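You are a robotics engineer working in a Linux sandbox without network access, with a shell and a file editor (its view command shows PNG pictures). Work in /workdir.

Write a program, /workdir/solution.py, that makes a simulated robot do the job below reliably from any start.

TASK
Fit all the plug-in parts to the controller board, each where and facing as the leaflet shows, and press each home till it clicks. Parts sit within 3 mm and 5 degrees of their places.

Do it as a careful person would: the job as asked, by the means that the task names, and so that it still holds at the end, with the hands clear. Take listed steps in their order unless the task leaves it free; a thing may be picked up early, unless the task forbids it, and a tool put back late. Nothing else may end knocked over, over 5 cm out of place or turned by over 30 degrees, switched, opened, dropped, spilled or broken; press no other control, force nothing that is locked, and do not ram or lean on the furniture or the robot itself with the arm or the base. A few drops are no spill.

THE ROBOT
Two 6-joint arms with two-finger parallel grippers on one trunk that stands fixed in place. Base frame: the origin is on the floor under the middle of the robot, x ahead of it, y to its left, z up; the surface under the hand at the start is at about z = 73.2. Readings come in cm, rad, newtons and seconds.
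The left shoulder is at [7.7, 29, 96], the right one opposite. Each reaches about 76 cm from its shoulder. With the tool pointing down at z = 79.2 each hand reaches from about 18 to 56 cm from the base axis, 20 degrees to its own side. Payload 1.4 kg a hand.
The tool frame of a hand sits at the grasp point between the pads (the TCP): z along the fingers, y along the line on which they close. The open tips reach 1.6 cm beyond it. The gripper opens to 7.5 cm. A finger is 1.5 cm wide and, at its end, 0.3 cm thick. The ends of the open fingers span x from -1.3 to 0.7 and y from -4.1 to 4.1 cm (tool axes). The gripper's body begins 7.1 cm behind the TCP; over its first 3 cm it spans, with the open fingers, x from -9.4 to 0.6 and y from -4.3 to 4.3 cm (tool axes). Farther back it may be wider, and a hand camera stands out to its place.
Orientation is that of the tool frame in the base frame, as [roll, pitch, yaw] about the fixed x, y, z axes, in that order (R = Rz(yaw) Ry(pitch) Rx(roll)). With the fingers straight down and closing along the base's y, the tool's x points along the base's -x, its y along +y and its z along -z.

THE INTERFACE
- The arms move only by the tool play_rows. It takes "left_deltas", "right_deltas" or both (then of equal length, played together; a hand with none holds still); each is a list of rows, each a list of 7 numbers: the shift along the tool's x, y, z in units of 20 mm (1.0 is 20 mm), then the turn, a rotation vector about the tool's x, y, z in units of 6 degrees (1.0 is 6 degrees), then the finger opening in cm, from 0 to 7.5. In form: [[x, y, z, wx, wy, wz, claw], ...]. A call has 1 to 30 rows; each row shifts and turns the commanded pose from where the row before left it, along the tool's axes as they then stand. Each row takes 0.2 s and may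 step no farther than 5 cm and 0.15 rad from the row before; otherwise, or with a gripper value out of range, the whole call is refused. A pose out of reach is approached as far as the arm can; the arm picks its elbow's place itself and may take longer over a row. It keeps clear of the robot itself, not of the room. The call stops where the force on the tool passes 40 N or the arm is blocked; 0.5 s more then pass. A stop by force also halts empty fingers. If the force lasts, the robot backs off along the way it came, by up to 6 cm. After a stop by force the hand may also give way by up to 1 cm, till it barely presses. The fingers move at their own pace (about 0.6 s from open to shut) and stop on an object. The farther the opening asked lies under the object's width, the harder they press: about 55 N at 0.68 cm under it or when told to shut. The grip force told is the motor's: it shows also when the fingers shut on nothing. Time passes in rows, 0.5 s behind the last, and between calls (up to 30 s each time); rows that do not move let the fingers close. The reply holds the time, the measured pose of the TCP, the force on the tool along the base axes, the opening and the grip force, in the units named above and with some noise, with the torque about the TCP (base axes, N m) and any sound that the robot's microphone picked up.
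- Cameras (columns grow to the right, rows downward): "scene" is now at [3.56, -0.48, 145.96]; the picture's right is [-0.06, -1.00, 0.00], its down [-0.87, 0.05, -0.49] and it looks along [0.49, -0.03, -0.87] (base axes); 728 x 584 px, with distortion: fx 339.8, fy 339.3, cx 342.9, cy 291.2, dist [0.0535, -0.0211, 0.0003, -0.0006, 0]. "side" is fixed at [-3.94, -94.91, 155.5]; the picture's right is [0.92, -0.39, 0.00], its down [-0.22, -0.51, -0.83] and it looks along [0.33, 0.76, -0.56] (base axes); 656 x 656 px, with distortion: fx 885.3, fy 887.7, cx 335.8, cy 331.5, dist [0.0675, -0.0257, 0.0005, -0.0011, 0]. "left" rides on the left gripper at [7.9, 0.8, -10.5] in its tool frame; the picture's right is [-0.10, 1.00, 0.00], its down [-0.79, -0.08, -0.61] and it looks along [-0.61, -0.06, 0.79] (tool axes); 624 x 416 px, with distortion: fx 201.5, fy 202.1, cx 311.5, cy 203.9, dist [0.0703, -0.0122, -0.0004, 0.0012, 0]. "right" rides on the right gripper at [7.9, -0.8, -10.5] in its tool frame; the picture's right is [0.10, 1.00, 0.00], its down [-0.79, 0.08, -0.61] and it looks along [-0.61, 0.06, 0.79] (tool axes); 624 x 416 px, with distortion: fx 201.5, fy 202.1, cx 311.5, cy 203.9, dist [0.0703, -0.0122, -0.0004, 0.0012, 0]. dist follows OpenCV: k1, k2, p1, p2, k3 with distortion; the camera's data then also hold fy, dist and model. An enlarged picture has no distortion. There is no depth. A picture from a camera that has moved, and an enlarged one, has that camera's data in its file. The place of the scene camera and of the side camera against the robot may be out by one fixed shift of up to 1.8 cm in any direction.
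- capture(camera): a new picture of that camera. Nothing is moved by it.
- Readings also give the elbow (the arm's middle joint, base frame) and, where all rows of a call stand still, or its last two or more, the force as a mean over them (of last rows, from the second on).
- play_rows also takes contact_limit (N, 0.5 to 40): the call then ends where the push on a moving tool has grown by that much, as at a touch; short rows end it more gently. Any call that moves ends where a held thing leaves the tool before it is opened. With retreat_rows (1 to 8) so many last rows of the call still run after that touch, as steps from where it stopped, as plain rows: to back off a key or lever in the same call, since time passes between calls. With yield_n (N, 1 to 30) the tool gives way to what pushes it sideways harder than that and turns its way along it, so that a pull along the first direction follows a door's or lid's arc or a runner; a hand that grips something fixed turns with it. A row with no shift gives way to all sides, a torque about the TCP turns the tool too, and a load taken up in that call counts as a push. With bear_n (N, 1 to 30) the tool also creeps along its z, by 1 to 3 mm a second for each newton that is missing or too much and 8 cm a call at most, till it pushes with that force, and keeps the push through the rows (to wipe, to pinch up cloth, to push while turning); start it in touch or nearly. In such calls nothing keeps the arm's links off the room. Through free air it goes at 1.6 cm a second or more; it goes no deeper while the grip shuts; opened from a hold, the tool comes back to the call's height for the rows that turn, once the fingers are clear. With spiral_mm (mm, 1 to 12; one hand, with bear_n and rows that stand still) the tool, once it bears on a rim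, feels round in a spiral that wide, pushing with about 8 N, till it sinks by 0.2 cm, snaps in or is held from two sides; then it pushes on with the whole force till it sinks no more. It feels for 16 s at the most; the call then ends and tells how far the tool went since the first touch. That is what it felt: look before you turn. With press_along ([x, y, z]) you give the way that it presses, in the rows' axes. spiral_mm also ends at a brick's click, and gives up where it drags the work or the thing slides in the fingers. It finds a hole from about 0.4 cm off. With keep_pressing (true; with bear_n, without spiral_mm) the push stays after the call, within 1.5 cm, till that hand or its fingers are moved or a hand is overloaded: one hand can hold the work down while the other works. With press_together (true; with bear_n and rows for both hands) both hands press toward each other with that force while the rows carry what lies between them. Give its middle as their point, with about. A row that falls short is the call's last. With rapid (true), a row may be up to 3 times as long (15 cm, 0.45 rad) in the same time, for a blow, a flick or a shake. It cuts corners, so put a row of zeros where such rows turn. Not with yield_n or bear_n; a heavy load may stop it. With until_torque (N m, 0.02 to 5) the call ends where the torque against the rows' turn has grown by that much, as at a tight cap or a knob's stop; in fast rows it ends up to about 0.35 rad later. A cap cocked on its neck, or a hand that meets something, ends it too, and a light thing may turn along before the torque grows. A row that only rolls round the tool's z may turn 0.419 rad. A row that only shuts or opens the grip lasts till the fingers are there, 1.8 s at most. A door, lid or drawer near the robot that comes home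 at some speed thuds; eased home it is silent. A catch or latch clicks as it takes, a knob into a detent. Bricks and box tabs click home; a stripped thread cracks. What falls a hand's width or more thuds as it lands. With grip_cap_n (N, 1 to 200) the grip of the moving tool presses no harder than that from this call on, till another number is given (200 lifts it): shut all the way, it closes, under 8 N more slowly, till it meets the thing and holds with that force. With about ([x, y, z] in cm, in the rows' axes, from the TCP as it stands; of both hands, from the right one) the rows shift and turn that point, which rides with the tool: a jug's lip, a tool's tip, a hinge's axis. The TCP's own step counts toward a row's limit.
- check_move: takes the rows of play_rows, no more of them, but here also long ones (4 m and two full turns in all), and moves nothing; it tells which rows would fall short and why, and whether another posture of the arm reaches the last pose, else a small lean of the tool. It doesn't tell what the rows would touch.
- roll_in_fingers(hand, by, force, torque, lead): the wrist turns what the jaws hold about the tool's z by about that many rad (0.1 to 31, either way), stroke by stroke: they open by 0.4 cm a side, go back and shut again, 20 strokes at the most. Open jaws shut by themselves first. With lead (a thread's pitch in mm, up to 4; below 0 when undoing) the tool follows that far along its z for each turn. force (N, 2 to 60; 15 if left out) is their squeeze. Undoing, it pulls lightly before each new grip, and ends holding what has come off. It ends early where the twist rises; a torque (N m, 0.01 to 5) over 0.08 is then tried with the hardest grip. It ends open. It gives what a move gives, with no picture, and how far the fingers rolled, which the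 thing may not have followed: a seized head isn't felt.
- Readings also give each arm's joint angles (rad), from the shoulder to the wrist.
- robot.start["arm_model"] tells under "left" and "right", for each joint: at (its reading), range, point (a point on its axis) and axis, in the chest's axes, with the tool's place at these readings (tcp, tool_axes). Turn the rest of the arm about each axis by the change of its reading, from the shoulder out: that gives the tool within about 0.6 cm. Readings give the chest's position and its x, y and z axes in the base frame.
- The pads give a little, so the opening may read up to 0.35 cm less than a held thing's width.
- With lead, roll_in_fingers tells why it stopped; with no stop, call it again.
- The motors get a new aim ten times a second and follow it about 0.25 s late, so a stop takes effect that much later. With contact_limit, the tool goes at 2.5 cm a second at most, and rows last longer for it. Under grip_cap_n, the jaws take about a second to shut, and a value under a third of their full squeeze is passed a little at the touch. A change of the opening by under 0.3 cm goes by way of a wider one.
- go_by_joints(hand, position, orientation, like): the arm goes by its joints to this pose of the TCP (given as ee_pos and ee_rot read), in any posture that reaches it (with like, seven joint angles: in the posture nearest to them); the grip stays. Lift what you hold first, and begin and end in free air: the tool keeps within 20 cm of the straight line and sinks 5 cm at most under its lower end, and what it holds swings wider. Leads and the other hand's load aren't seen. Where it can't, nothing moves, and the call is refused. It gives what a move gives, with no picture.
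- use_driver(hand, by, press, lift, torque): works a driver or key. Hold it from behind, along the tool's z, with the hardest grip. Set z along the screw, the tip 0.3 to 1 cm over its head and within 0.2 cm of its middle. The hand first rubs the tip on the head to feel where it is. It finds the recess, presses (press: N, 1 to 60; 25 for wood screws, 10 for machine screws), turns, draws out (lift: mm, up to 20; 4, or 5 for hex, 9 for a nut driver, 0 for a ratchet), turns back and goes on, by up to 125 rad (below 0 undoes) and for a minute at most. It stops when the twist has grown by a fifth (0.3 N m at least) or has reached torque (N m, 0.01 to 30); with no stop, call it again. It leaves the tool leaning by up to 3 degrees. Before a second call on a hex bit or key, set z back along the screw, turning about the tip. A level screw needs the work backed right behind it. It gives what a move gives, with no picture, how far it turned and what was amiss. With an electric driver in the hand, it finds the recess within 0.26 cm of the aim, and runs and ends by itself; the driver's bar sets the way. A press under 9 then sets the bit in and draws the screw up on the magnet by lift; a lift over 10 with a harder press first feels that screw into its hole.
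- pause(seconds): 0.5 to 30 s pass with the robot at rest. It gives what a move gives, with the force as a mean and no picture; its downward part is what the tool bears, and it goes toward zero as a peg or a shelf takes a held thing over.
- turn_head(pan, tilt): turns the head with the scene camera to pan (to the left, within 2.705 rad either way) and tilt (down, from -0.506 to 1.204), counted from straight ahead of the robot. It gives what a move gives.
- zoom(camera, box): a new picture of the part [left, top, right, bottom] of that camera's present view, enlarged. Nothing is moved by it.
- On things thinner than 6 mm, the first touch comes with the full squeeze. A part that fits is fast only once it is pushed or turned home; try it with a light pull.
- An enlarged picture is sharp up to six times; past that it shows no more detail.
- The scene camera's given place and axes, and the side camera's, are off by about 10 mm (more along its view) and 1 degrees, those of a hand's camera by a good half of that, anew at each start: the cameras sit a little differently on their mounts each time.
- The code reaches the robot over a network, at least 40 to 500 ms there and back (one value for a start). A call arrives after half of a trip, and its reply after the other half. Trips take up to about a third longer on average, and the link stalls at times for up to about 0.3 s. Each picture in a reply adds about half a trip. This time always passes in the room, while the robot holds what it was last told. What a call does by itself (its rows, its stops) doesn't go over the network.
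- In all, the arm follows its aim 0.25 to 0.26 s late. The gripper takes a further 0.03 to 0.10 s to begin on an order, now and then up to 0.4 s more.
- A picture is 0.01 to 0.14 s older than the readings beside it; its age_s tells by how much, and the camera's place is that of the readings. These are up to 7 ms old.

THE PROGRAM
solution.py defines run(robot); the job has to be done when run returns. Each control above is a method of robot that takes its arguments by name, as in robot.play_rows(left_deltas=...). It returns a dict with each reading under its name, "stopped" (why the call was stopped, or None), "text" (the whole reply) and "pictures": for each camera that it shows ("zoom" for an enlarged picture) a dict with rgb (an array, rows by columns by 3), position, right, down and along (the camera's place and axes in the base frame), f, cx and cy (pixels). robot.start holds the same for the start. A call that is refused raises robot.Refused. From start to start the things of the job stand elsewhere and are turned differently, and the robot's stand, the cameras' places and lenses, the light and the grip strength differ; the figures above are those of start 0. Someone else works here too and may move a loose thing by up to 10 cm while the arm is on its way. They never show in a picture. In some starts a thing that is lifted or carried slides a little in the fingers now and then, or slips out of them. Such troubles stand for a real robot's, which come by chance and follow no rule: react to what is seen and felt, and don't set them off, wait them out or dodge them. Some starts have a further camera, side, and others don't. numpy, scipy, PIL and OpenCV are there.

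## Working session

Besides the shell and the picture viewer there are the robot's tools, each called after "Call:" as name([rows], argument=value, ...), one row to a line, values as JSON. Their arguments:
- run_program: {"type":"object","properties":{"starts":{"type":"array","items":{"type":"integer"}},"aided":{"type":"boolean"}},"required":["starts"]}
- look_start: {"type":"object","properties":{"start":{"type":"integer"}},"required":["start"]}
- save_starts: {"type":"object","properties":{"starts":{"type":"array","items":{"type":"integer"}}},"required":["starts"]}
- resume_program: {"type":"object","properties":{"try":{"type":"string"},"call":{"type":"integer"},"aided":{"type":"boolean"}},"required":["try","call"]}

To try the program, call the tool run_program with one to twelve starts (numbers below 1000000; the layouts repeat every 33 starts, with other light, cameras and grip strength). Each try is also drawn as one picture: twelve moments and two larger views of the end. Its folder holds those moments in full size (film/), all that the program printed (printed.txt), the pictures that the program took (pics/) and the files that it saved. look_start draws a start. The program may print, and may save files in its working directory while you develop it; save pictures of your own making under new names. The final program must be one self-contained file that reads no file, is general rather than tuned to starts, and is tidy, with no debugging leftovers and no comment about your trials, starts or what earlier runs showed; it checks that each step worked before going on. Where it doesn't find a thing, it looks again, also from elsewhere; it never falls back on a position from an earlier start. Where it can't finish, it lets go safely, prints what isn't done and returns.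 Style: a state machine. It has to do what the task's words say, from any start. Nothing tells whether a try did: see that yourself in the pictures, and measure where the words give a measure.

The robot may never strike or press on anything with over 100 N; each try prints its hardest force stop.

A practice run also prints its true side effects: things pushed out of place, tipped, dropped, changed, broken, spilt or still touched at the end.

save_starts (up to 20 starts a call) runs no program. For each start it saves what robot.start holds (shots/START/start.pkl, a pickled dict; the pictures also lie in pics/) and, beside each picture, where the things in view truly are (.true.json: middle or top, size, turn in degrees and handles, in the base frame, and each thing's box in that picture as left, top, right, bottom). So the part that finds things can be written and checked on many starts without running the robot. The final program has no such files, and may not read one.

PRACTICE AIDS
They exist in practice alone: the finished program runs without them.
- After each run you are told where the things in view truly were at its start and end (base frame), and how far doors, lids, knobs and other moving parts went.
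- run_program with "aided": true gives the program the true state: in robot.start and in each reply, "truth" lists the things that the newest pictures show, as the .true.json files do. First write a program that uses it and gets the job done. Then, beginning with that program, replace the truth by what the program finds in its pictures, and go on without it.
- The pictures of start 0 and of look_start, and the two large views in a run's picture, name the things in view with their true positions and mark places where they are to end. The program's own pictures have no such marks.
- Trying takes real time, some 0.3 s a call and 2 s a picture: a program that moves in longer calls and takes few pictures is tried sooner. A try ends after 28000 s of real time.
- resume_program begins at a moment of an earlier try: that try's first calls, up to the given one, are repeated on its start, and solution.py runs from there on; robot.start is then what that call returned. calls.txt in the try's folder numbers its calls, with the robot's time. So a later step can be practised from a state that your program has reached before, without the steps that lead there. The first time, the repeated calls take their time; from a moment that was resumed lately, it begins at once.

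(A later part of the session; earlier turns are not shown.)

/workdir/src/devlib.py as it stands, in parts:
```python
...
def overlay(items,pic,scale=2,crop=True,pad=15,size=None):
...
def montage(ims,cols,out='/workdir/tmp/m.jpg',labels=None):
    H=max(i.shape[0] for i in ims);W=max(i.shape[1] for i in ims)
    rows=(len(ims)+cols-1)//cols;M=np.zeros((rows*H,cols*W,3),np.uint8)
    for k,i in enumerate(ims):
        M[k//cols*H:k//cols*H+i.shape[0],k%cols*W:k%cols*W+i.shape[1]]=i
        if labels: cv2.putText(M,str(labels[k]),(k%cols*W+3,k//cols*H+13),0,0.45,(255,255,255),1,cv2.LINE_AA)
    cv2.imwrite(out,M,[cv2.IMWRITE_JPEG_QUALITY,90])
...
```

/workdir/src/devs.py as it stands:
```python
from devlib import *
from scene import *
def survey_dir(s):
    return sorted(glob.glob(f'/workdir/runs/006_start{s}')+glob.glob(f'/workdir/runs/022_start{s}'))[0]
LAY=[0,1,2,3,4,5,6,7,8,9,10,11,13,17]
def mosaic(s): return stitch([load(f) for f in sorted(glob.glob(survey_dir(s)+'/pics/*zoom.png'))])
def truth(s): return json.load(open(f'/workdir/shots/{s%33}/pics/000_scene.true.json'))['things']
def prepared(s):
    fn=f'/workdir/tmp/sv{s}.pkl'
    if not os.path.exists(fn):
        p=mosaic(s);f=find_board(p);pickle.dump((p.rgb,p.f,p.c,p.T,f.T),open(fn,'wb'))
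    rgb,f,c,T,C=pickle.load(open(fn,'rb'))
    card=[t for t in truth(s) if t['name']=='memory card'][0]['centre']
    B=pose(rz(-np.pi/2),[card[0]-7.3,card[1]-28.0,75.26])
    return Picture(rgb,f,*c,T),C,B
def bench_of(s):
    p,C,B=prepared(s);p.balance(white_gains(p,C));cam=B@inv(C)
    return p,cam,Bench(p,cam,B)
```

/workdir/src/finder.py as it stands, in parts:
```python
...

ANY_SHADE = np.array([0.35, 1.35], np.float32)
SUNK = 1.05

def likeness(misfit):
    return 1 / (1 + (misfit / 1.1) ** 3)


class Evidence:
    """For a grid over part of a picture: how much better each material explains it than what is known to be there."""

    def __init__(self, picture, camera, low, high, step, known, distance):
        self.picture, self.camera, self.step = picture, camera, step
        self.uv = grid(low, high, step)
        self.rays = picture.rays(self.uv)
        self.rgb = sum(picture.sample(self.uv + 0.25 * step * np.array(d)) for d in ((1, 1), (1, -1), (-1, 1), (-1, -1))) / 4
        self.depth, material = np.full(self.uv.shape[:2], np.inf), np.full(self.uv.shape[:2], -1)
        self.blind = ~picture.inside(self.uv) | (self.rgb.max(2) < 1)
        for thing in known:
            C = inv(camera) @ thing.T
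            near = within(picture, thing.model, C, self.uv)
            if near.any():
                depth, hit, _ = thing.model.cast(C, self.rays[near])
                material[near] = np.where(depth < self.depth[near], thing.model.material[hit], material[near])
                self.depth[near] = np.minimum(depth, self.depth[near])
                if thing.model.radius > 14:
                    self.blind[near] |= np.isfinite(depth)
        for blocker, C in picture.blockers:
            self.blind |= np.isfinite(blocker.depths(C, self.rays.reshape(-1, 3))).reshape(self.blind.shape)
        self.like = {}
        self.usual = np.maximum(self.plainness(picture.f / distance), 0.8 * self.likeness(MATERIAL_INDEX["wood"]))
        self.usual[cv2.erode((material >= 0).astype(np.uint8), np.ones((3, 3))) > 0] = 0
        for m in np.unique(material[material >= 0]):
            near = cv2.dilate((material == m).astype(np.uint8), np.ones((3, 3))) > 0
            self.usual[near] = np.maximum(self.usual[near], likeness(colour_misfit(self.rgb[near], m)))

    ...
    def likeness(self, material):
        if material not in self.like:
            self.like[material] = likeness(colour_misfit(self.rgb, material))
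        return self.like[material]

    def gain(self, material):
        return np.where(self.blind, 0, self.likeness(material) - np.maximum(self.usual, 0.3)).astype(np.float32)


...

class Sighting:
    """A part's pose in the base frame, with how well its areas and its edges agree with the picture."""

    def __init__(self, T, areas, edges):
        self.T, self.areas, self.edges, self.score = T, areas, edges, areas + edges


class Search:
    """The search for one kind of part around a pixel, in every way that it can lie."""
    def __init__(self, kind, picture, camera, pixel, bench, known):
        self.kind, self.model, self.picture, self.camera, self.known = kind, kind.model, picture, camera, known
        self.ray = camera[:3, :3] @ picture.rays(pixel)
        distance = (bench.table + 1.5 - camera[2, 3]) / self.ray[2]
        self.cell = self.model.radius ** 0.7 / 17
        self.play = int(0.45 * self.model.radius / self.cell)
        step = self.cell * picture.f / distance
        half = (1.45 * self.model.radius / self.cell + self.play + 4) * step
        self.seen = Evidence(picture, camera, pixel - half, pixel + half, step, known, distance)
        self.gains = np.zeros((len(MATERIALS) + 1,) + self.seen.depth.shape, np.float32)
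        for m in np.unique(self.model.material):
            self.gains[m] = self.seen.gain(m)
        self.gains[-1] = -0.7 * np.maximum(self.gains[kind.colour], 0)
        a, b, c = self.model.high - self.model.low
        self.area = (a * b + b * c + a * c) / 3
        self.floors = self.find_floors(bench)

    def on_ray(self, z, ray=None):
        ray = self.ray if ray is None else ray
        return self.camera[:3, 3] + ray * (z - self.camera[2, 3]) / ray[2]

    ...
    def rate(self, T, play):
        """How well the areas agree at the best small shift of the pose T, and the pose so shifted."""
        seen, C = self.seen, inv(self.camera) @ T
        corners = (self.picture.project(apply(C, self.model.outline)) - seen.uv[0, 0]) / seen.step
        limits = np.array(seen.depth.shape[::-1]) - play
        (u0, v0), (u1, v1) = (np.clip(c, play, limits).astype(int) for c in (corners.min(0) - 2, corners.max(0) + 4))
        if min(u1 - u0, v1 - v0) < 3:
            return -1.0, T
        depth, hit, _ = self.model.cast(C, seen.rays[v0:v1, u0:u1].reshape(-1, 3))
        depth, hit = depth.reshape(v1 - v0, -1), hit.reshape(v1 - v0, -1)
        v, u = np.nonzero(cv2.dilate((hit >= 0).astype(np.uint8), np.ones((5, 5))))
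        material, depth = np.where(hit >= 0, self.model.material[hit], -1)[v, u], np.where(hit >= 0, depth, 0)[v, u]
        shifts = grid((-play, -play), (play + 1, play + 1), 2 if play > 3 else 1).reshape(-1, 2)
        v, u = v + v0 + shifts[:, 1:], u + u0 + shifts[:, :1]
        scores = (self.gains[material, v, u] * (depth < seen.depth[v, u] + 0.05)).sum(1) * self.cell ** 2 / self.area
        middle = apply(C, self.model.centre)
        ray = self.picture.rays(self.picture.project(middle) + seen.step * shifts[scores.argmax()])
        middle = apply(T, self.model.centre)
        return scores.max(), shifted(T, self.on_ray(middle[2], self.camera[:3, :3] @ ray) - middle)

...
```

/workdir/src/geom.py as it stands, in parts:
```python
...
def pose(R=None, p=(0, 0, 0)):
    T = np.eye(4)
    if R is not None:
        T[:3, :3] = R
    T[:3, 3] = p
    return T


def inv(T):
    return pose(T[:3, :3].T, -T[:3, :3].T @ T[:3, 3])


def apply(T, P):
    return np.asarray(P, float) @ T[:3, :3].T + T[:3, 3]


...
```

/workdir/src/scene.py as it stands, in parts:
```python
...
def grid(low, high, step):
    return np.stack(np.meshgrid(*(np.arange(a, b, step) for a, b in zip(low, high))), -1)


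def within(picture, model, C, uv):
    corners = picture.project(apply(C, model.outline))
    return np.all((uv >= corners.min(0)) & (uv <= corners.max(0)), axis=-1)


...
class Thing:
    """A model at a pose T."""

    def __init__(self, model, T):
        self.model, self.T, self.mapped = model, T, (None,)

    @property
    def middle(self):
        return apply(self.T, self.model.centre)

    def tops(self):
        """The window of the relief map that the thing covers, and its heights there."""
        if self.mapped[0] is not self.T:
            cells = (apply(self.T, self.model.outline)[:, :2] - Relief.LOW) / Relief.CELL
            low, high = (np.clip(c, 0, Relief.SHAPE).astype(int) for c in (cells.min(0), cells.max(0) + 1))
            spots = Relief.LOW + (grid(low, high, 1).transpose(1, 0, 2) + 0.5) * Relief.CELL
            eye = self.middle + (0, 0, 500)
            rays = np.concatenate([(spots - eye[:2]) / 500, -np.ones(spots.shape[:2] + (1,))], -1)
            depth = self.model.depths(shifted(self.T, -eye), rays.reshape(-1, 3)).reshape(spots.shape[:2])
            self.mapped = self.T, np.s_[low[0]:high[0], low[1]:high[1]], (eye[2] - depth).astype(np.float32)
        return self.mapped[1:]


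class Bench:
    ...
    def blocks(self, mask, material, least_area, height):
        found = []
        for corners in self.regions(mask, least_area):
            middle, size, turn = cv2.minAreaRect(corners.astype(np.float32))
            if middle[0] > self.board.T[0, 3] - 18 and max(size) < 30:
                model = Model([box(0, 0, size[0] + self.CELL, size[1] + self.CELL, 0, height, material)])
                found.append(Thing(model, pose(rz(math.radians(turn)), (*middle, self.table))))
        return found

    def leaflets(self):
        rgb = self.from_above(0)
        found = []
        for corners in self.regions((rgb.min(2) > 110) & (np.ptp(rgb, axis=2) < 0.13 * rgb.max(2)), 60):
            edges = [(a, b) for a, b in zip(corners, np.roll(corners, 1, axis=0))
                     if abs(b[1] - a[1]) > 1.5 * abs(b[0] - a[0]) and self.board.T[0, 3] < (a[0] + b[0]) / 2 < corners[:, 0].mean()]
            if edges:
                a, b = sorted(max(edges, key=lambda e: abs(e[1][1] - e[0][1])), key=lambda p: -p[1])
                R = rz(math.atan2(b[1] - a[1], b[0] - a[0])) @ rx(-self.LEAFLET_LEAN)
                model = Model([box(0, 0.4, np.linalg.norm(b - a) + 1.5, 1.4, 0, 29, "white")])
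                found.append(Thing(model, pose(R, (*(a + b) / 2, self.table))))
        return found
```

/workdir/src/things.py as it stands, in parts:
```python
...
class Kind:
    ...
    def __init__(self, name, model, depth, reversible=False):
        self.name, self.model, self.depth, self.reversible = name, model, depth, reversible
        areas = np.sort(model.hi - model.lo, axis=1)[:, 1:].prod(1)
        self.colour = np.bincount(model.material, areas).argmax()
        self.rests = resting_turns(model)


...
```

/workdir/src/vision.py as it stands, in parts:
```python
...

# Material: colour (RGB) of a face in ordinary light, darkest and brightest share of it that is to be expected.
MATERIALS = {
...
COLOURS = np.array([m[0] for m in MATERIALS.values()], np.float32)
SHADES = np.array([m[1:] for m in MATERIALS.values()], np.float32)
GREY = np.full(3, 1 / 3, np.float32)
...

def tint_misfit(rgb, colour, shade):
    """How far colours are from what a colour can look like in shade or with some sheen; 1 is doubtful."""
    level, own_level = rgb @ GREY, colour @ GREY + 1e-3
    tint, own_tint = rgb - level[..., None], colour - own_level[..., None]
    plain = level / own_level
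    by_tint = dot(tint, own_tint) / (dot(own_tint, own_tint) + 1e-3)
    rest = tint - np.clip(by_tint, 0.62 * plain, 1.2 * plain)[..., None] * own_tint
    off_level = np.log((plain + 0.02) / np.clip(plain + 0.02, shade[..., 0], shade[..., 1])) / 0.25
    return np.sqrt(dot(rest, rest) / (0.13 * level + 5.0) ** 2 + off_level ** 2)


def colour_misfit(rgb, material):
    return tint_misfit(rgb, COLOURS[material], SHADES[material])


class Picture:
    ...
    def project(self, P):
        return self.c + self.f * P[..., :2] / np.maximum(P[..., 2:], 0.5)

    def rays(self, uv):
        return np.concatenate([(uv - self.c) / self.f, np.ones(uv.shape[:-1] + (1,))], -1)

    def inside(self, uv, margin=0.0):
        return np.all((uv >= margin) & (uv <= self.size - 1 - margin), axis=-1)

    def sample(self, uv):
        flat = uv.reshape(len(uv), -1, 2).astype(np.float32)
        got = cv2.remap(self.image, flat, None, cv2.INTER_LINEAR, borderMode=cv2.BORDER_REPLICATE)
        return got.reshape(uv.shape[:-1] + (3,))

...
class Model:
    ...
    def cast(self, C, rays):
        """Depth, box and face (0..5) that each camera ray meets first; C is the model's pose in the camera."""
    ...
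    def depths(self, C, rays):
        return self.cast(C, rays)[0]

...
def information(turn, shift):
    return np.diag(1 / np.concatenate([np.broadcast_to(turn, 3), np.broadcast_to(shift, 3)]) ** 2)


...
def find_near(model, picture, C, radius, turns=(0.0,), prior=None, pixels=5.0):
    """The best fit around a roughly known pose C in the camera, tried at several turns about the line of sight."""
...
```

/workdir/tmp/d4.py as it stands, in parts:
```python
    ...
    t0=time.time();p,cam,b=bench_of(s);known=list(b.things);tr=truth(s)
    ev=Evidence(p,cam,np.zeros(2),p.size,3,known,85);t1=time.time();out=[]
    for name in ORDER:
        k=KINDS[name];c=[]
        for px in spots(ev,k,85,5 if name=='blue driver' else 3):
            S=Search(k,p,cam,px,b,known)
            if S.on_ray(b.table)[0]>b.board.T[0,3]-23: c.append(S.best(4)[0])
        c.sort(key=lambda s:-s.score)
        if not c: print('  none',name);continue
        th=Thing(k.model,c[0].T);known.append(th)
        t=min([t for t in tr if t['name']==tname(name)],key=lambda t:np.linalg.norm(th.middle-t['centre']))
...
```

```bash
cd /workdir; python3 - <<'E'
s=open('src/scene.py').read()
s=s.replace('''    """A model at a pose T."""

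    def __init__(self, model, T):
        self.model, self.T, self.mapped = model, T, (None,)
''','''    """A model at a pose T; that of a rough thing tells only what room it takes, not how it looks."""

    def __init__(self, model, T, rough=False):
        self.model, self.T, self.rough, self.mapped = model, T, rough, (None,)
''')
s=s.replace('''(*middle, self.table))))''','''(*middle, self.table)), material != "pink"))''')
s=s.replace('''(*(a + b) / 2, self.table))))''','''(*(a + b) / 2, self.table)), True))''')
open('src/scene.py','w').write(s)
s=open('src/finder.py').read()
s=s.replace("if thing.model.radius > 14:","if thing.rough:")
open('src/finder.py','w').write(s)
E
sed -i "s/'!'\*bad/'!'*int(bad)/" tmp/d4.py; python3 tmp/d4.py 0 3 && echo ok
```

```text
  0 bridge        a0.01 e0.23 next 0.11 [-3.8  6.7 -0.6] tilt 180/0 dyaw 89
  0 processor     a0.04 e0.26 next 0.25 [18.2  3.8  0.5] tilt 75/1 dyaw -58
  0 relay         a0.54 e0.93 next 1.45 [0. 1. 0.] tilt 0/0 dyaw -1
  0 purple driver a0.21 e0.63 next 0.00 [0.1 1.3 0.1] tilt 0/0 dyaw 173
  0 blue driver   a0.45 e0.71 next 1.03 [-0.   1.   0.1] tilt 0/0 dyaw -0
  0 blue driver   a0.29 e0.79 next 0.70 [ 0.1  1.  -0. ] tilt 2/0 dyaw -3
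  0 blue driver   a-0.05 e0.75 next 0.37 [-0.   1.   0.1] tilt 1/0 dyaw -0
  0 green plug    a0.44 e0.88 next 0.98 [0.1 0.9 0. ] tilt 0/0 dyaw -0
  0 orange plug   a0.86 e0.30 next 0.45 [ 18.1 -10.4  -0.3] tilt 88/0 dyaw 20
  none grey plug
  0 red fuse      a0.93 e0.76 next 1.40 [ 0.1  1.  -0. ] tilt 88/87 dyaw -1
  0 green fuse    a0.71 e0.87 next 0.17 [ 0.  1. -0.] tilt 88/87 dyaw -0
  0 card          a0.34 e0.46 next 0.00 [  1.9 -51.   -0.6] tilt 90/2 dyaw -158
0 1.3 32.1 s 0.2 0.3 1.5 0.8 1.2 1.0 0.7 1.3 1.2 1.7 1.6 0.8
  3 bridge        a0.11 e0.39 next 0.43 [-0.2  0.8  0.6] tilt 100/41 dyaw -1
  3 processor     a0.29 e0.63 next 0.27 [ 0.1  1.1 -0. ] tilt 1/0 dyaw -1
  3 relay         a0.67 e0.87 next 1.01 [-0.  1. -0.] tilt 1/0 dyaw 1
  3 purple driver a0.14 e0.61 next 0.14 [ 0.   1.  -0.1] tilt 93/93 dyaw -5
  3 blue driver   a0.49 e0.66 next 0.79 [0. 1. 0.] tilt 1/0 dyaw 0
  3 blue driver   a0.20 e0.59 next 0.65 [0.3 1.1 0.1] tilt 0/0 dyaw 180
  3 blue driver   a0.05 e0.60 next 0.59 [0.1 1.  0.1] tilt 0/0 dyaw 0
  3 green plug    a0.28 e0.84 next 0.77 [0.1 1.  0. ] tilt 0/0 dyaw 0
  3 orange plug   a0.09 e0.88 next 0.88 [-1.4 22.8  0.1] tilt 72/0 dyaw -45
  3 grey plug     a0.70 e0.38 next 1.00 [ 4.3 46.2 -0.2] tilt 90/0 dyaw -55
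  3 red fuse      a0.89 e0.84 next 1.04 [ 0.   0.9 -0. ] tilt 88/87 dyaw 0
  3 green fuse    a0.94 e0.85 next 0.00 [ 0.  1. -0.] tilt 88/87 dyaw 0
  none card
3 1.8 30.3 s 0.4 0.9 1.5 0.7 1.1 0.8 0.6 1.1 0.9 1.1 1.7 1.8
ok
```

```bash
cd /workdir; sed -i 's/card\[1\]-28.0/card[1]-29.0/' src/devs.py; cat > tmp/d5.py <<'E'
import sys,time;sys.path.insert(0,'/workdir/src')
from devs import *
from finder import *
from collections import defaultdict
KS=['blue driver']*3+['purple driver','processor','relay','card','green plug','orange plug','grey plug','red fuse','green fuse','bridge']
D=defaultdict(list)
def gather(name,m,p,C):
    uv=grid(*[f(p.project(apply(C,m.outline)),0) for f in(np.min,np.max)],1);sh=uv.shape[:2]
    d,hit,face=m.cast(C,p.rays(uv.reshape(-1,2)));up=((p.cam@C)[2,face//2]*(2*(face%2)-1))>.7
    lab=np.where(hit>=0,m.material[hit]*2+up,-1).reshape(sh);rgb=p.sample(uv)
    for l in np.unique(lab[lab>=0]):
        k=cv2.erode((lab==l).astype(np.uint8),np.ones((3,3)))>0
        if k.sum()>8: D[name.split()[-1],list(MATERIALS)[l//2],l%2].append(np.median(rgb[k],0))
for s in LAY:
    p,cam,b=bench_of(s);p.cam=cam;gather('board',BOARD,p,inv(cam)@b.board.T);gather('foam',b.foams[0].model,p,inv(cam)@b.foams[0].T)
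    tr=[t for t in truth(s) if t['name'].split()[-1] in('driver','module','relay','card','plug','fuse','bridge')]
    if len(tr)!=13: print(s,len(tr));continue
    for n,t in zip(KS,tr):
        m=KINDS[n].model
        if t['tilt']<4: R=rz(np.radians(t['yaw']))
        elif 'fuse' in n and 80<t['tilt']<100: R=None
        else: continue
        best=None
        for R in ([R] if R is not None else [rz(np.radians(t['yaw']))@rx(sg*np.pi/2) for sg in(1,-1)]):
            r=find_near(m,p,inv(cam)@pose(R,t['centre']-R@m.centre),8,(0,),information(.03,.2),2.5)
            if best is None or r.support>best.support: best=r
        if best.support>.55 and (t['centre'][2]<75 or n in('card','bridge')): gather(n,m,p,best.T)
for k in sorted(D,key=lambda k:(k[1],k[0],k[2])):
    a=np.array(D[k]);mi=colour_misfit(a.astype(np.float32),MATERIAL_INDEX[k[1]]);l=a.mean(1)
    print('%-9s %-6s %s %2d'%(k[0],k[1],'su'[k[2]],len(a)),np.median(a,0).round().astype(int),'lv %d-%d'%tuple(np.percentile(l,[5,95])),'mis %.1f %.1f'%tuple(np.percentile(mi,[50,90])))
E
python3 tmp/d5.py
```

```text
bridge    black  s 10 [42 28 28] lv 25-40 mis 1.1 2.1
bridge    black  u 10 [47 48 52] lv 43-53 mis 0.1 0.1
card      black  s 14 [152 111 123] lv 118-141 mis 2.3 2.5
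card      black  u 14 [50 45 51] lv 41-56 mis 0.3 0.4
plug      black  u 38 [62 60 62] lv 43-81 mis 0.6 1.5
processor black  s  1 [10 16 28] lv 17-17 mis 1.6 1.6
relay     black  u 11 [51 49 50] lv 40-58 mis 0.3 0.5
board     blue   s 14 [12 33 57] lv 30-35 mis 0.5 0.7
board     blue   u 14 [ 50  87 149] lv 87-98 mis 0.3 0.4
driver    blue   s 28 [22 37 86] lv 40-60 mis 0.5 1.7
driver    blue   u 28 [ 30  56 111] lv 47-94 mis 0.1 0.4
processor blue   u 10 [ 26  56 116] lv 54-89 mis 0.1 0.2
relay     gold   s  6 [27 23 19] lv 13-27 mis 0.5 2.0
board     green  s 14 [18 51 24] lv 26-35 mis 0.1 0.2
board     green  u 14 [ 61 121  69] lv 79-91 mis 0.2 0.2
fuse      green  s  8 [21 59 39] lv 22-61 mis 0.8 1.2
fuse      green  u 13 [ 58 147  74] lv 71-109 mis 0.2 0.3
plug      green  s 12 [31 75 52] lv 40-59 mis 1.0 1.1
plug      green  u 12 [ 73 168 103] lv 107-134 mis 0.4 0.5
board     grey   s 14 [47 57 54] lv 42-90 mis 0.5 0.7
board     grey   u 14 [134 138 143] lv 133-142 mis 0.1 0.2
plug      grey   s 13 [59 65 76] lv 53-76 mis 0.4 0.6
plug      grey   u 13 [158 161 171] lv 153-189 mis 0.0 0.0
board     orange s 14 [89 50 16] lv 43-81 mis 0.1 0.3
board     orange u 14 [205 119  54] lv 121-131 mis 0.1 0.2
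bridge    orange s 10 [133  68  38] lv 58-106 mis 0.6 0.9
bridge    orange u 10 [231 126  54] lv 124-145 mis 0.1 0.3
plug      orange s 13 [99 54 33] lv 50-103 mis 0.5 1.4
plug      orange u 13 [233 131  64] lv 131-159 mis 0.2 0.3
board     pcb    u 14 [ 42 106  64] lv 65-79 mis 0.0 0.1
foam      pink   s 14 [77 57 68] lv 60-75 mis 0.1 0.2
foam      pink   u 14 [189 137 151] lv 148-170 mis 0.2 0.2
board     purple s 14 [28 25 45] lv 30-35 mis 0.6 0.7
board     purple u 14 [ 94  69 132] lv 96-101 mis 0.4 0.5
driver    purple s  7 [53 17 71] lv 34-64 mis 0.8 1.3
driver    purple u  7 [ 66  38 101] lv 45-84 mis 0.1 0.2
board     red    s 14 [63 21 13] lv 27-34 mis 0.5 0.6
board     red    u 14 [165  55  49] lv 87-92 mis 0.2 0.2
driver    red    s  2 [78 29 40] lv 48-49 mis 0.9 1.1
driver    red    u 35 [142  42  42] lv 40-97 mis 0.2 0.4
fuse      red    s 11 [70 18 27] lv 29-55 mis 0.7 1.3
fuse      red    u 14 [211  58  54] lv 98-120 mis 0.1 0.1
board     silver s 14 [ 88  96 108] lv 88-106 mis 0.6 0.8
board     silver u 14 [124 122 125] lv 53-161 mis 0.1 1.6
fuse      silver u 27 [171 169 177] lv 104-249 mis 0.1 0.2
processor silver s 10 [57 68 99] lv 66-82 mis 2.0 2.5
processor silver u 10 [153 152 156] lv 115-203 mis 0.1 0.3
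board     steel  s 14 [59 75 97] lv 64-81 mis 0.8 0.9
board     steel  u 14 [ 84  92 101] lv 84-103 mis 0.1 0.1
board     white  s 14 [65 73 67] lv 66-75 mis 0.4 0.5
board     white  u 14 [192 193 192] lv 186-195 mis 0.1 0.1
card      white  s 14 [132 120 123] lv 110-136 mis 0.4 0.5
processor white  s  1 [ 94  96 107] lv 99-99 mis 0.5 0.5
processor white  u 10 [227 226 228] lv 203-238 mis 0.1 0.1
relay     yellow s 11 [121  99  28] lv 71-105 mis 0.1 0.3
relay     yellow u 11 [216 178  46] lv 136-156 mis 0.1 0.2
```

```bash
cd /workdir; cat > tmp/d6.py <<'E'
import sys,time;sys.path.insert(0,'/workdir/src')
from devs import *
from finder import *
p,cam,b=bench_of(int(sys.argv[1]));t=time.time()
ev=Evidence(p,cam,np.zeros(2),p.size,3,b.things,85);print(time.time()-t)
g=lambda m:np.maximum(ev.gain(MATERIAL_INDEX[m]),0)
W=np.s_[:,120:800]
ims=[ev.rgb[W][...,::-1],np.dstack([(1-ev.usual)*(1-.7*ev.blind)]*3)[W]*255,np.dstack([g('blue'),g('green'),g('orange')])[W]*350,np.dstack([g('grey'),g('black'),g('purple')])[W]*350]
montage([i.clip(0,255).astype(np.uint8) for i in ims],2)
E
python3 tmp/d6.py 0 && echo ok
```

```text
0.44198060035705566
ok
```

View /workdir/tmp/m.jpg

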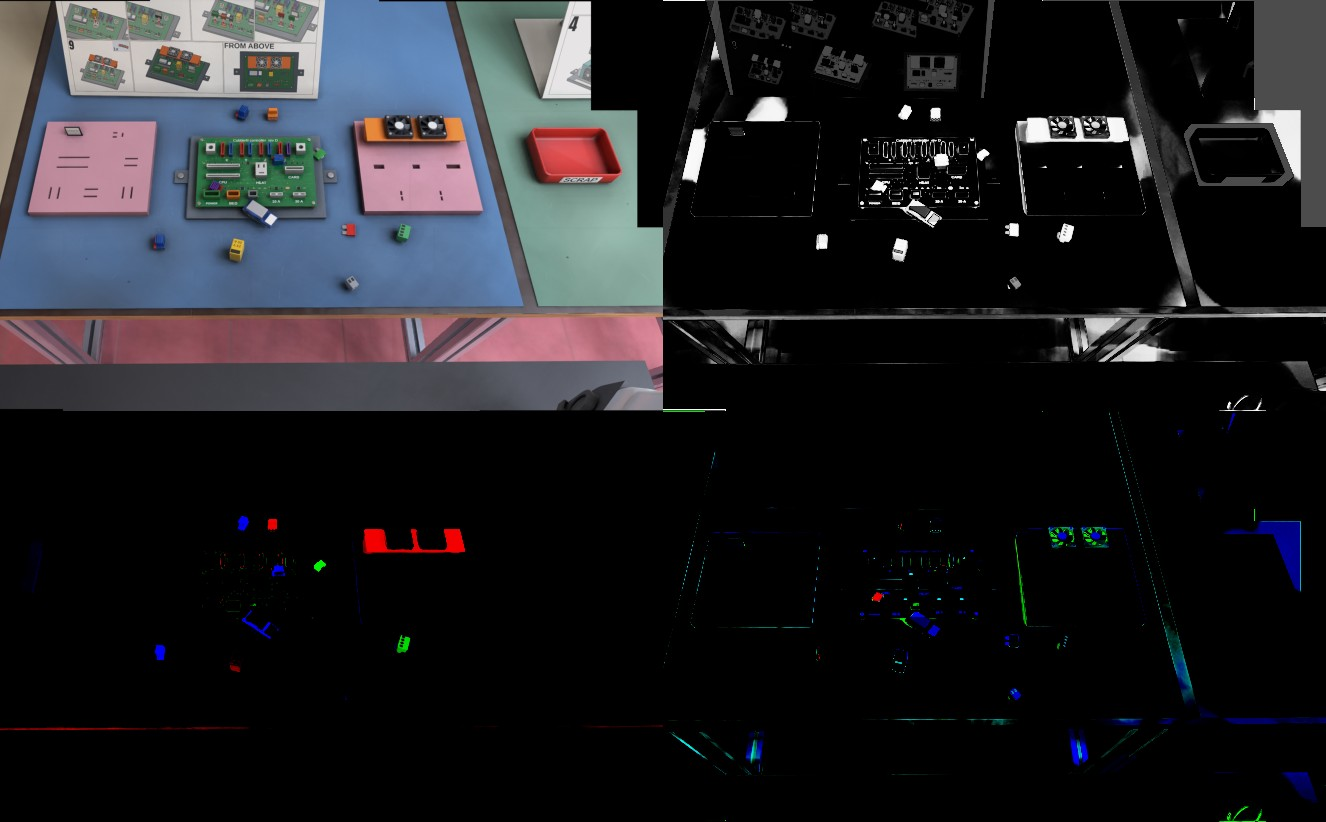

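```bash
cd /workdir; python3 - <<'E'
s=open('src/vision.py').read()
a=s.index('# Material:');b=s.index('MATERIAL_INDEX')
s=s[:a]+'''# Material: colour (RGB) of an upper face in ordinary light, darkest and brightest share of it that is to be expected.
MATERIALS = {
    "blue": ((32, 66, 142), 0.3, 1.6), "purple": ((82, 44, 130), 0.3, 1.6),
    "red": ((190, 50, 46), 0.28, 1.4), "yellow": ((214, 175, 45), 0.3, 1.35),
    "orange": ((222, 123, 50), 0.3, 1.35), "green": ((60, 148, 80), 0.26, 1.5),
    "grey": ((146, 149, 159), 0.3, 1.4), "white": ((205, 205, 206), 0.3, 1.4),
    "black": ((44, 44, 48), 0.2, 1.9), "gold": ((105, 90, 48), 0.25, 2.0),
    "silver": ((160, 160, 164), 0.3, 1.7), "pcb": ((42, 110, 65), 0.35, 1.6),
    "steel": ((84, 92, 103), 0.35, 1.6), "pink": ((189, 137, 151), 0.35, 1.3),
}
'''+s[b:]
s=s.replace('def tint_misfit(rgb, colour, shade):','def tint_misfit(rgb, colour, shade, sheen=0.38):').replace('0.62 * plain, 1.2 * plain','(1 - sheen) * plain, 1.2 * plain')
open('src/vision.py','w').write(s)
s=open('src/things.py').read()
s=s.replace('''        self.colour = np.bincount(model.material, areas).argmax()
''','''        shares = np.bincount(model.material, areas) / areas.sum()
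        self.colour, self.shares = shares.argmax(), {m: share for m, share in enumerate(shares) if share > 0.06}
''')
open('src/things.py','w').write(s)
s=open('src/finder.py').read()
a=s.index('        self.depth, material =');b=s.index('class Sighting')
s=s[:a]+'''        self.depth, look = np.full(self.uv.shape[:2], np.inf), np.full(self.uv.shape[:2], -1)
        self.blind = ~picture.inside(self.uv) | (self.rgb.max(2) < 1)
        for thing in known:
            C = inv(camera) @ thing.T
            near = within(picture, thing.model, C, self.uv)
            if near.any():
                depth, looks = render(thing.model, thing.T, C, self.rays[near])
                look[near] = np.where(depth < self.depth[near], looks, look[near])
                self.depth[near] = np.minimum(depth, self.depth[near])
                self.blind[near] |= np.isfinite(depth) & thing.rough
        for blocker, C in picture.blockers:
            self.blind |= np.isfinite(blocker.depths(C, self.rays.reshape(-1, 3))).reshape(self.blind.shape)
        around = self.surroundings(picture.f / distance)
        self.bounce = 0.65 + 0.35 * around[0] / (around[0] @ GREY + 1)[..., None]
        self.usual = np.max([likeness(1.7 * tint_misfit(self.rgb, colour, ANY_SHADE, 0.2)) for colour in around], axis=0)
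        self.usual[cv2.erode((look >= 0).astype(np.uint8), np.ones((3, 3))) > 0] = 0
        for k in np.unique(look[look >= 0]):
            near = cv2.dilate((look == k).astype(np.uint8), np.ones((3, 3))) > 0
            shade = SHADES[k // 2] * (1 if k % 2 else SIDE_SHADE)
            misfit = tint_misfit(self.rgb[near], COLOURS[k // 2], shade, 0.25)
            self.usual[near] = np.maximum(self.usual[near], likeness(misfit * (1.5 if k % 2 else 0.9)))
        self.gains = {}

    def surroundings(self, pixels_per_cm):
        """The prevailing colours at three places around each point."""
        picture = self.picture
        if picture.backdrop is None:
            shrink = int(pixels_per_cm / 3) + 1
            small = np.minimum(picture.image[shrink // 2::shrink, shrink // 2::shrink], 255).astype(np.uint8)
            padded = cv2.copyMakeBorder(small, *[20] * 4, cv2.BORDER_REFLECT)
            picture.backdrop = cv2.medianBlur(padded, 27)[20:-20, 20:-20].astype(np.float32), shrink
        small, shrink = picture.backdrop
        return [cv2.remap(small, (self.uv / shrink + side).astype(np.float32), None, cv2.INTER_LINEAR,
                          borderMode=cv2.BORDER_REPLICATE) for side in ((0, 3), (6, -4), (-6, -4))]

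    def gain(self, material, upper):
        if (material, upper) not in self.gains:
            colour = COLOURS[material] if upper else COLOURS[material] * self.bounce
            like = likeness(tint_misfit(self.rgb, colour, SHADES[material] * (UPPER_SHADE if upper else SIDE_SHADE)))
            self.gains[material, upper] = np.where(self.blind, 0, like - np.maximum(self.usual, 0.3)).astype(np.float32)
        return self.gains[material, upper]

    def surplus(self, material):
        return np.maximum(np.maximum(self.gain(material, 0), self.gain(material, 1)), 0)


def spots(evidence, kind, distance, allowed, count):
    """The pixels around which patches of a part's size and colours are left unexplained."""
    sigma = 0.4 * kind.model.radius * evidence.picture.f / distance / evidence.step
    amount = 1.0
    for material, share in kind.shares.items():
        surplus = evidence.surplus(material) * allowed
        patches = cv2.GaussianBlur(surplus, (0, 0), sigma) - cv2.GaussianBlur(surplus, (0, 0), 2.5 * sigma)
        amount = amount * (np.maximum(patches, 0) + 0.005) ** (share ** 0.5 / sum(s ** 0.5 for s in kind.shares.values()))
    found, least = [], max(0.2 * amount.max(), 0.012)
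    while len(found) < count and amount.max() > least:
        v, u = np.unravel_index(amount.argmax(), amount.shape)
        found.append(evidence.uv[v, u])
        cv2.circle(amount, (int(u), int(v)), int(2.4 * sigma), 0, -1)
    return found


'''+s[b:]
s=s.replace('''ANY_SHADE = np.array([0.35, 1.35], np.float32)
''','''ANY_SHADE, UPPER_SHADE, SIDE_SHADE = np.array([(0.3, 1.2), (1.9, 1.0), (0.7, 0.55)], np.float32)
''')
s=s.replace('''class Evidence:''','''def render(model, T, C, rays):
    """The depth along each ray and the look of what it meets: twice the material, plus one on an upper face."""
    depth, hit, face = model.cast(C, rays)
    upper = T[2, face // 2] * (2 * (face % 2) - 1) > 0.6
    return depth, np.where(hit >= 0, 2 * model.material[hit] + upper, -1)


class Evidence:''')
s=s.replace('''        self.gains = np.zeros((len(MATERIALS) + 1,) + self.seen.depth.shape, np.float32)
        for m in np.unique(self.model.material):
            self.gains[m] = self.seen.gain(m)
        self.gains[-1] = -0.7 * np.maximum(self.gains[kind.colour], 0)
''','''        self.gains = np.zeros((2 * len(MATERIALS) + 1,) + self.seen.depth.shape, np.float32)
        for m in np.unique(self.model.material):
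            self.gains[2 * m:2 * m + 2] = self.seen.gain(m, 0), self.seen.gain(m, 1)
        self.gains[-1] = -0.5 * self.seen.surplus(kind.colour)
''')
s=s.replace('''        depth, hit, _ = self.model.cast(C, seen.rays[v0:v1, u0:u1].reshape(-1, 3))
        depth, hit = depth.reshape(v1 - v0, -1), hit.reshape(v1 - v0, -1)
        v, u = np.nonzero(cv2.dilate((hit >= 0).astype(np.uint8), np.ones((5, 5))))
        material, depth = np.where(hit >= 0, self.model.material[hit], -1)[v, u], np.where(hit >= 0, depth, 0)[v, u]
''','''        depth, look = (a.reshape(v1 - v0, -1) for a in render(self.model, T, C, seen.rays[v0:v1, u0:u1].reshape(-1, 3)))
        v, u = np.nonzero(cv2.dilate((look >= 0).astype(np.uint8), np.ones((5, 5))))
        look, depth = look[v, u], np.where(look >= 0, depth, 0)[v, u]
''').replace("self.gains[material, v, u]","self.gains[look, v, u]")
open('src/finder.py','w').write(s)
s=open('tmp/d4.py').read()
s=s.replace("t1=time.time();out=[]","t1=time.time();out=[];P=ev.rays@cam[:3,:3].T;P=cam[:3,3]+P*((b.table-cam[2,3])/P[...,2:]);allowed=(P[...,0]>b.board.T[0,3]-22)&(np.abs(P[...,1]-b.board.T[1,3])<50)&(P[...,0]<76)")
s=s.replace("spots(ev,k,85,5 if name=='blue driver' else 3)","spots(ev,k,85,allowed,4)")
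s=s.replace("            if S.on_ray(b.table)[0]>b.board.T[0,3]-23: c.append(S.best(4)[0])","            c.append(S.best(4)[0])\n            if c[-1].score>1.25: break")
s=s.replace("known.append(th)","known.append(th);near=within(p,k.model,inv(cam)@th.T,ev.uv);allowed[near]&=~np.isfinite(k.model.depths(inv(cam)@th.T,ev.rays[near]))")
open('tmp/d4.py','w').write(s)
E
(python3 tmp/d4.py 1 2 4 > tmp/o2.txt &) ; sleep 1; python3 tmp/d4.py 0 3 5 11; cat tmp/o2.txt
```

```text
  0 purple driver a0.20 e0.74 next 0.92 [0.1 0.3 0.1] tilt 0/0 dyaw 180
  0 card          a0.93 e0.59 next 0.00 [-24.3 -66.6  -0.9] tilt 103/2 dyaw 11
0 1.1 23.4 s 1.1 1.3 1.4 0.9 1.1 1.1 1.1 1.5 1.4 1.4 1.7 1.7 1.5
  3 card          a0.66 e0.56 next 1.13 [-22.6 -66.7  -1.1] tilt 81/2 dyaw -171
3 1.0 25.8 s 1.1 1.2 1.6 1.0 1.2 1.0 0.8 1.4 1.4 1.5 1.8 1.9 1.2
  5 card          a0.94 e0.55 next 0.00 [-22.3 -66.8  -1.1] tilt 101/2 dyaw 10
5 0.9 17.8 s 1.4 1.4 1.5 1.1 1.1 1.1 1.0 1.5 1.4 1.4 1.8 1.3 1.4
  11 green fuse    a0.41 e0.67 next 0.46 [-0.2  0.3  0.1] tilt 0/180 dyaw -3
  11 card          a0.29 e0.48 next 0.69 [-29.1 -31.5  -0.6] tilt 88/2 dyaw 52
11 0.9 21.5 s 1.5 1.2 1.5 1.0 1.2 1.1 1.1 1.3 1.3 1.4 1.6 1.1 0.7
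  1 processor     a0.66 e0.72 next 0.00 [ 0.4 -0.  -0.9] tilt 5/4 dyaw 0
  1 green plug    a0.78 e0.63 next 0.00 [-0.   0.3  0.1] tilt 80/74 dyaw -176
  1 card          a0.27 e0.51 next 0.72 [-29.1 -11.7  -0.4] tilt 85/2 dyaw 32
1 1.3 18.0 s 1.4 1.3 1.8 1.2 1.2 1.2 1.0 1.3 1.5 1.4 1.9 1.9 0.7
  2 card          a0.74 e0.75 next 0.00 [-24.5 -66.9  -1.1] tilt 95/2 dyaw 4
2 1.0 25.3 s 1.1 1.2 1.5 1.1 1.3 1.2 1.2 1.4 1.3 1.3 1.9 1.6 1.4
  4 grey plug     a0.52 e0.55 next 0.97 [-7.9 13.8  0.2] tilt 113/0 dyaw 23
  4 card          a0.14 e0.80 next 0.77 [-29.3 -12.1   0. ] tilt 168/2 dyaw -177
4 1.0 19.7 s 1.3 1.3 1.7 1.3 1.5 1.1 1.1 1.4 1.4 1.0 1.9 1.3 0.9
```

```bash
cd /workdir; cat > tmp/d7.py <<'E'
import sys,time;sys.path.insert(0,'/workdir/src')
from devs import *
from finder import *
ims=[];lab=[]
for s,name,P in ((4,'card',(54.8,28,75.6)),(4,'grey plug',(41.6,-14.7,74.2)),(4,'grey plug',(33.7,-.9,74.4)),(1,'green plug',(37.6,-43.7,73.8)),(1,'processor',(38.9,-6.9,75)),(11,'green fuse',(35.8,-34.1,74.1))):
    p,cam,b=bench_of(s);k=KINDS[name];S=Search(k,p,cam,p.project(apply(inv(cam),P)),b,b.things);r=S.best(4)
    print(name,[(round(x.areas,2),round(x.edges,2)) for x in r[:4]],S.floors)
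    f=lambda a:cv2.resize(a.clip(0,255).astype(np.uint8),(200,200),interpolation=cv2.INTER_NEAREST)
    ims+=[f(S.seen.rgb[...,::-1]),f(np.dstack([1-S.seen.usual]*3)*255),f(np.dstack([S.gains[2*k.colour],S.gains[2*k.colour+1],S.gains[2*7]])*300)]+[overlay([(k.model,inv(cam)@x.T)],p,size=200,pad=8) for x in r[:3]]
montage(ims,6)
E
python3 tmp/d7.py && echo ok
```

```text
card [(np.float64(0.46), np.float64(0.86)), (np.float64(-0.05), np.float64(0.37)), (np.float64(-1.26), np.float64(0.22)), (np.float64(-1.26), np.float64(0.22))] [(np.float64(74.7), np.True_)]
grey plug [(np.float64(0.42), np.float64(0.87)), (np.float64(0.3), np.float64(0.67)), (np.float64(0.27), np.float64(0.65)), (np.float64(0.23), np.float64(0.42))] [(np.float64(73.2), np.False_)]
grey plug [(np.float64(-0.29), np.float64(0.24)), (np.float64(-0.31), np.float64(0.25)), (np.float64(-0.56), np.float64(0.22)), (np.float64(-0.55), np.float64(0.19))] [(np.float64(73.2), np.False_)]
green plug [(np.float64(0.92), np.float64(0.91)), (np.float64(0.79), np.float64(0.56)), (np.float64(0.85), np.float64(0.5)), (np.float64(0.78), np.float64(0.59))] [(np.float64(73.2), np.False_)]
processor [(np.float64(0.66), np.float64(0.66)), (np.float64(0.68), np.float64(0.69)), (np.float64(0.43), np.float64(0.62)), (np.float64(0.45), np.float64(0.61))] [(np.float64(73.2), np.False_)]
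green fuse [(np.float64(0.38), np.float64(0.66)), (np.float64(0.38), np.float64(0.63)), (np.float64(0.36), np.float64(0.69)), (np.float64(0.38), np.float64(0.62))] [(np.float64(73.2), np.False_)]
ok
```

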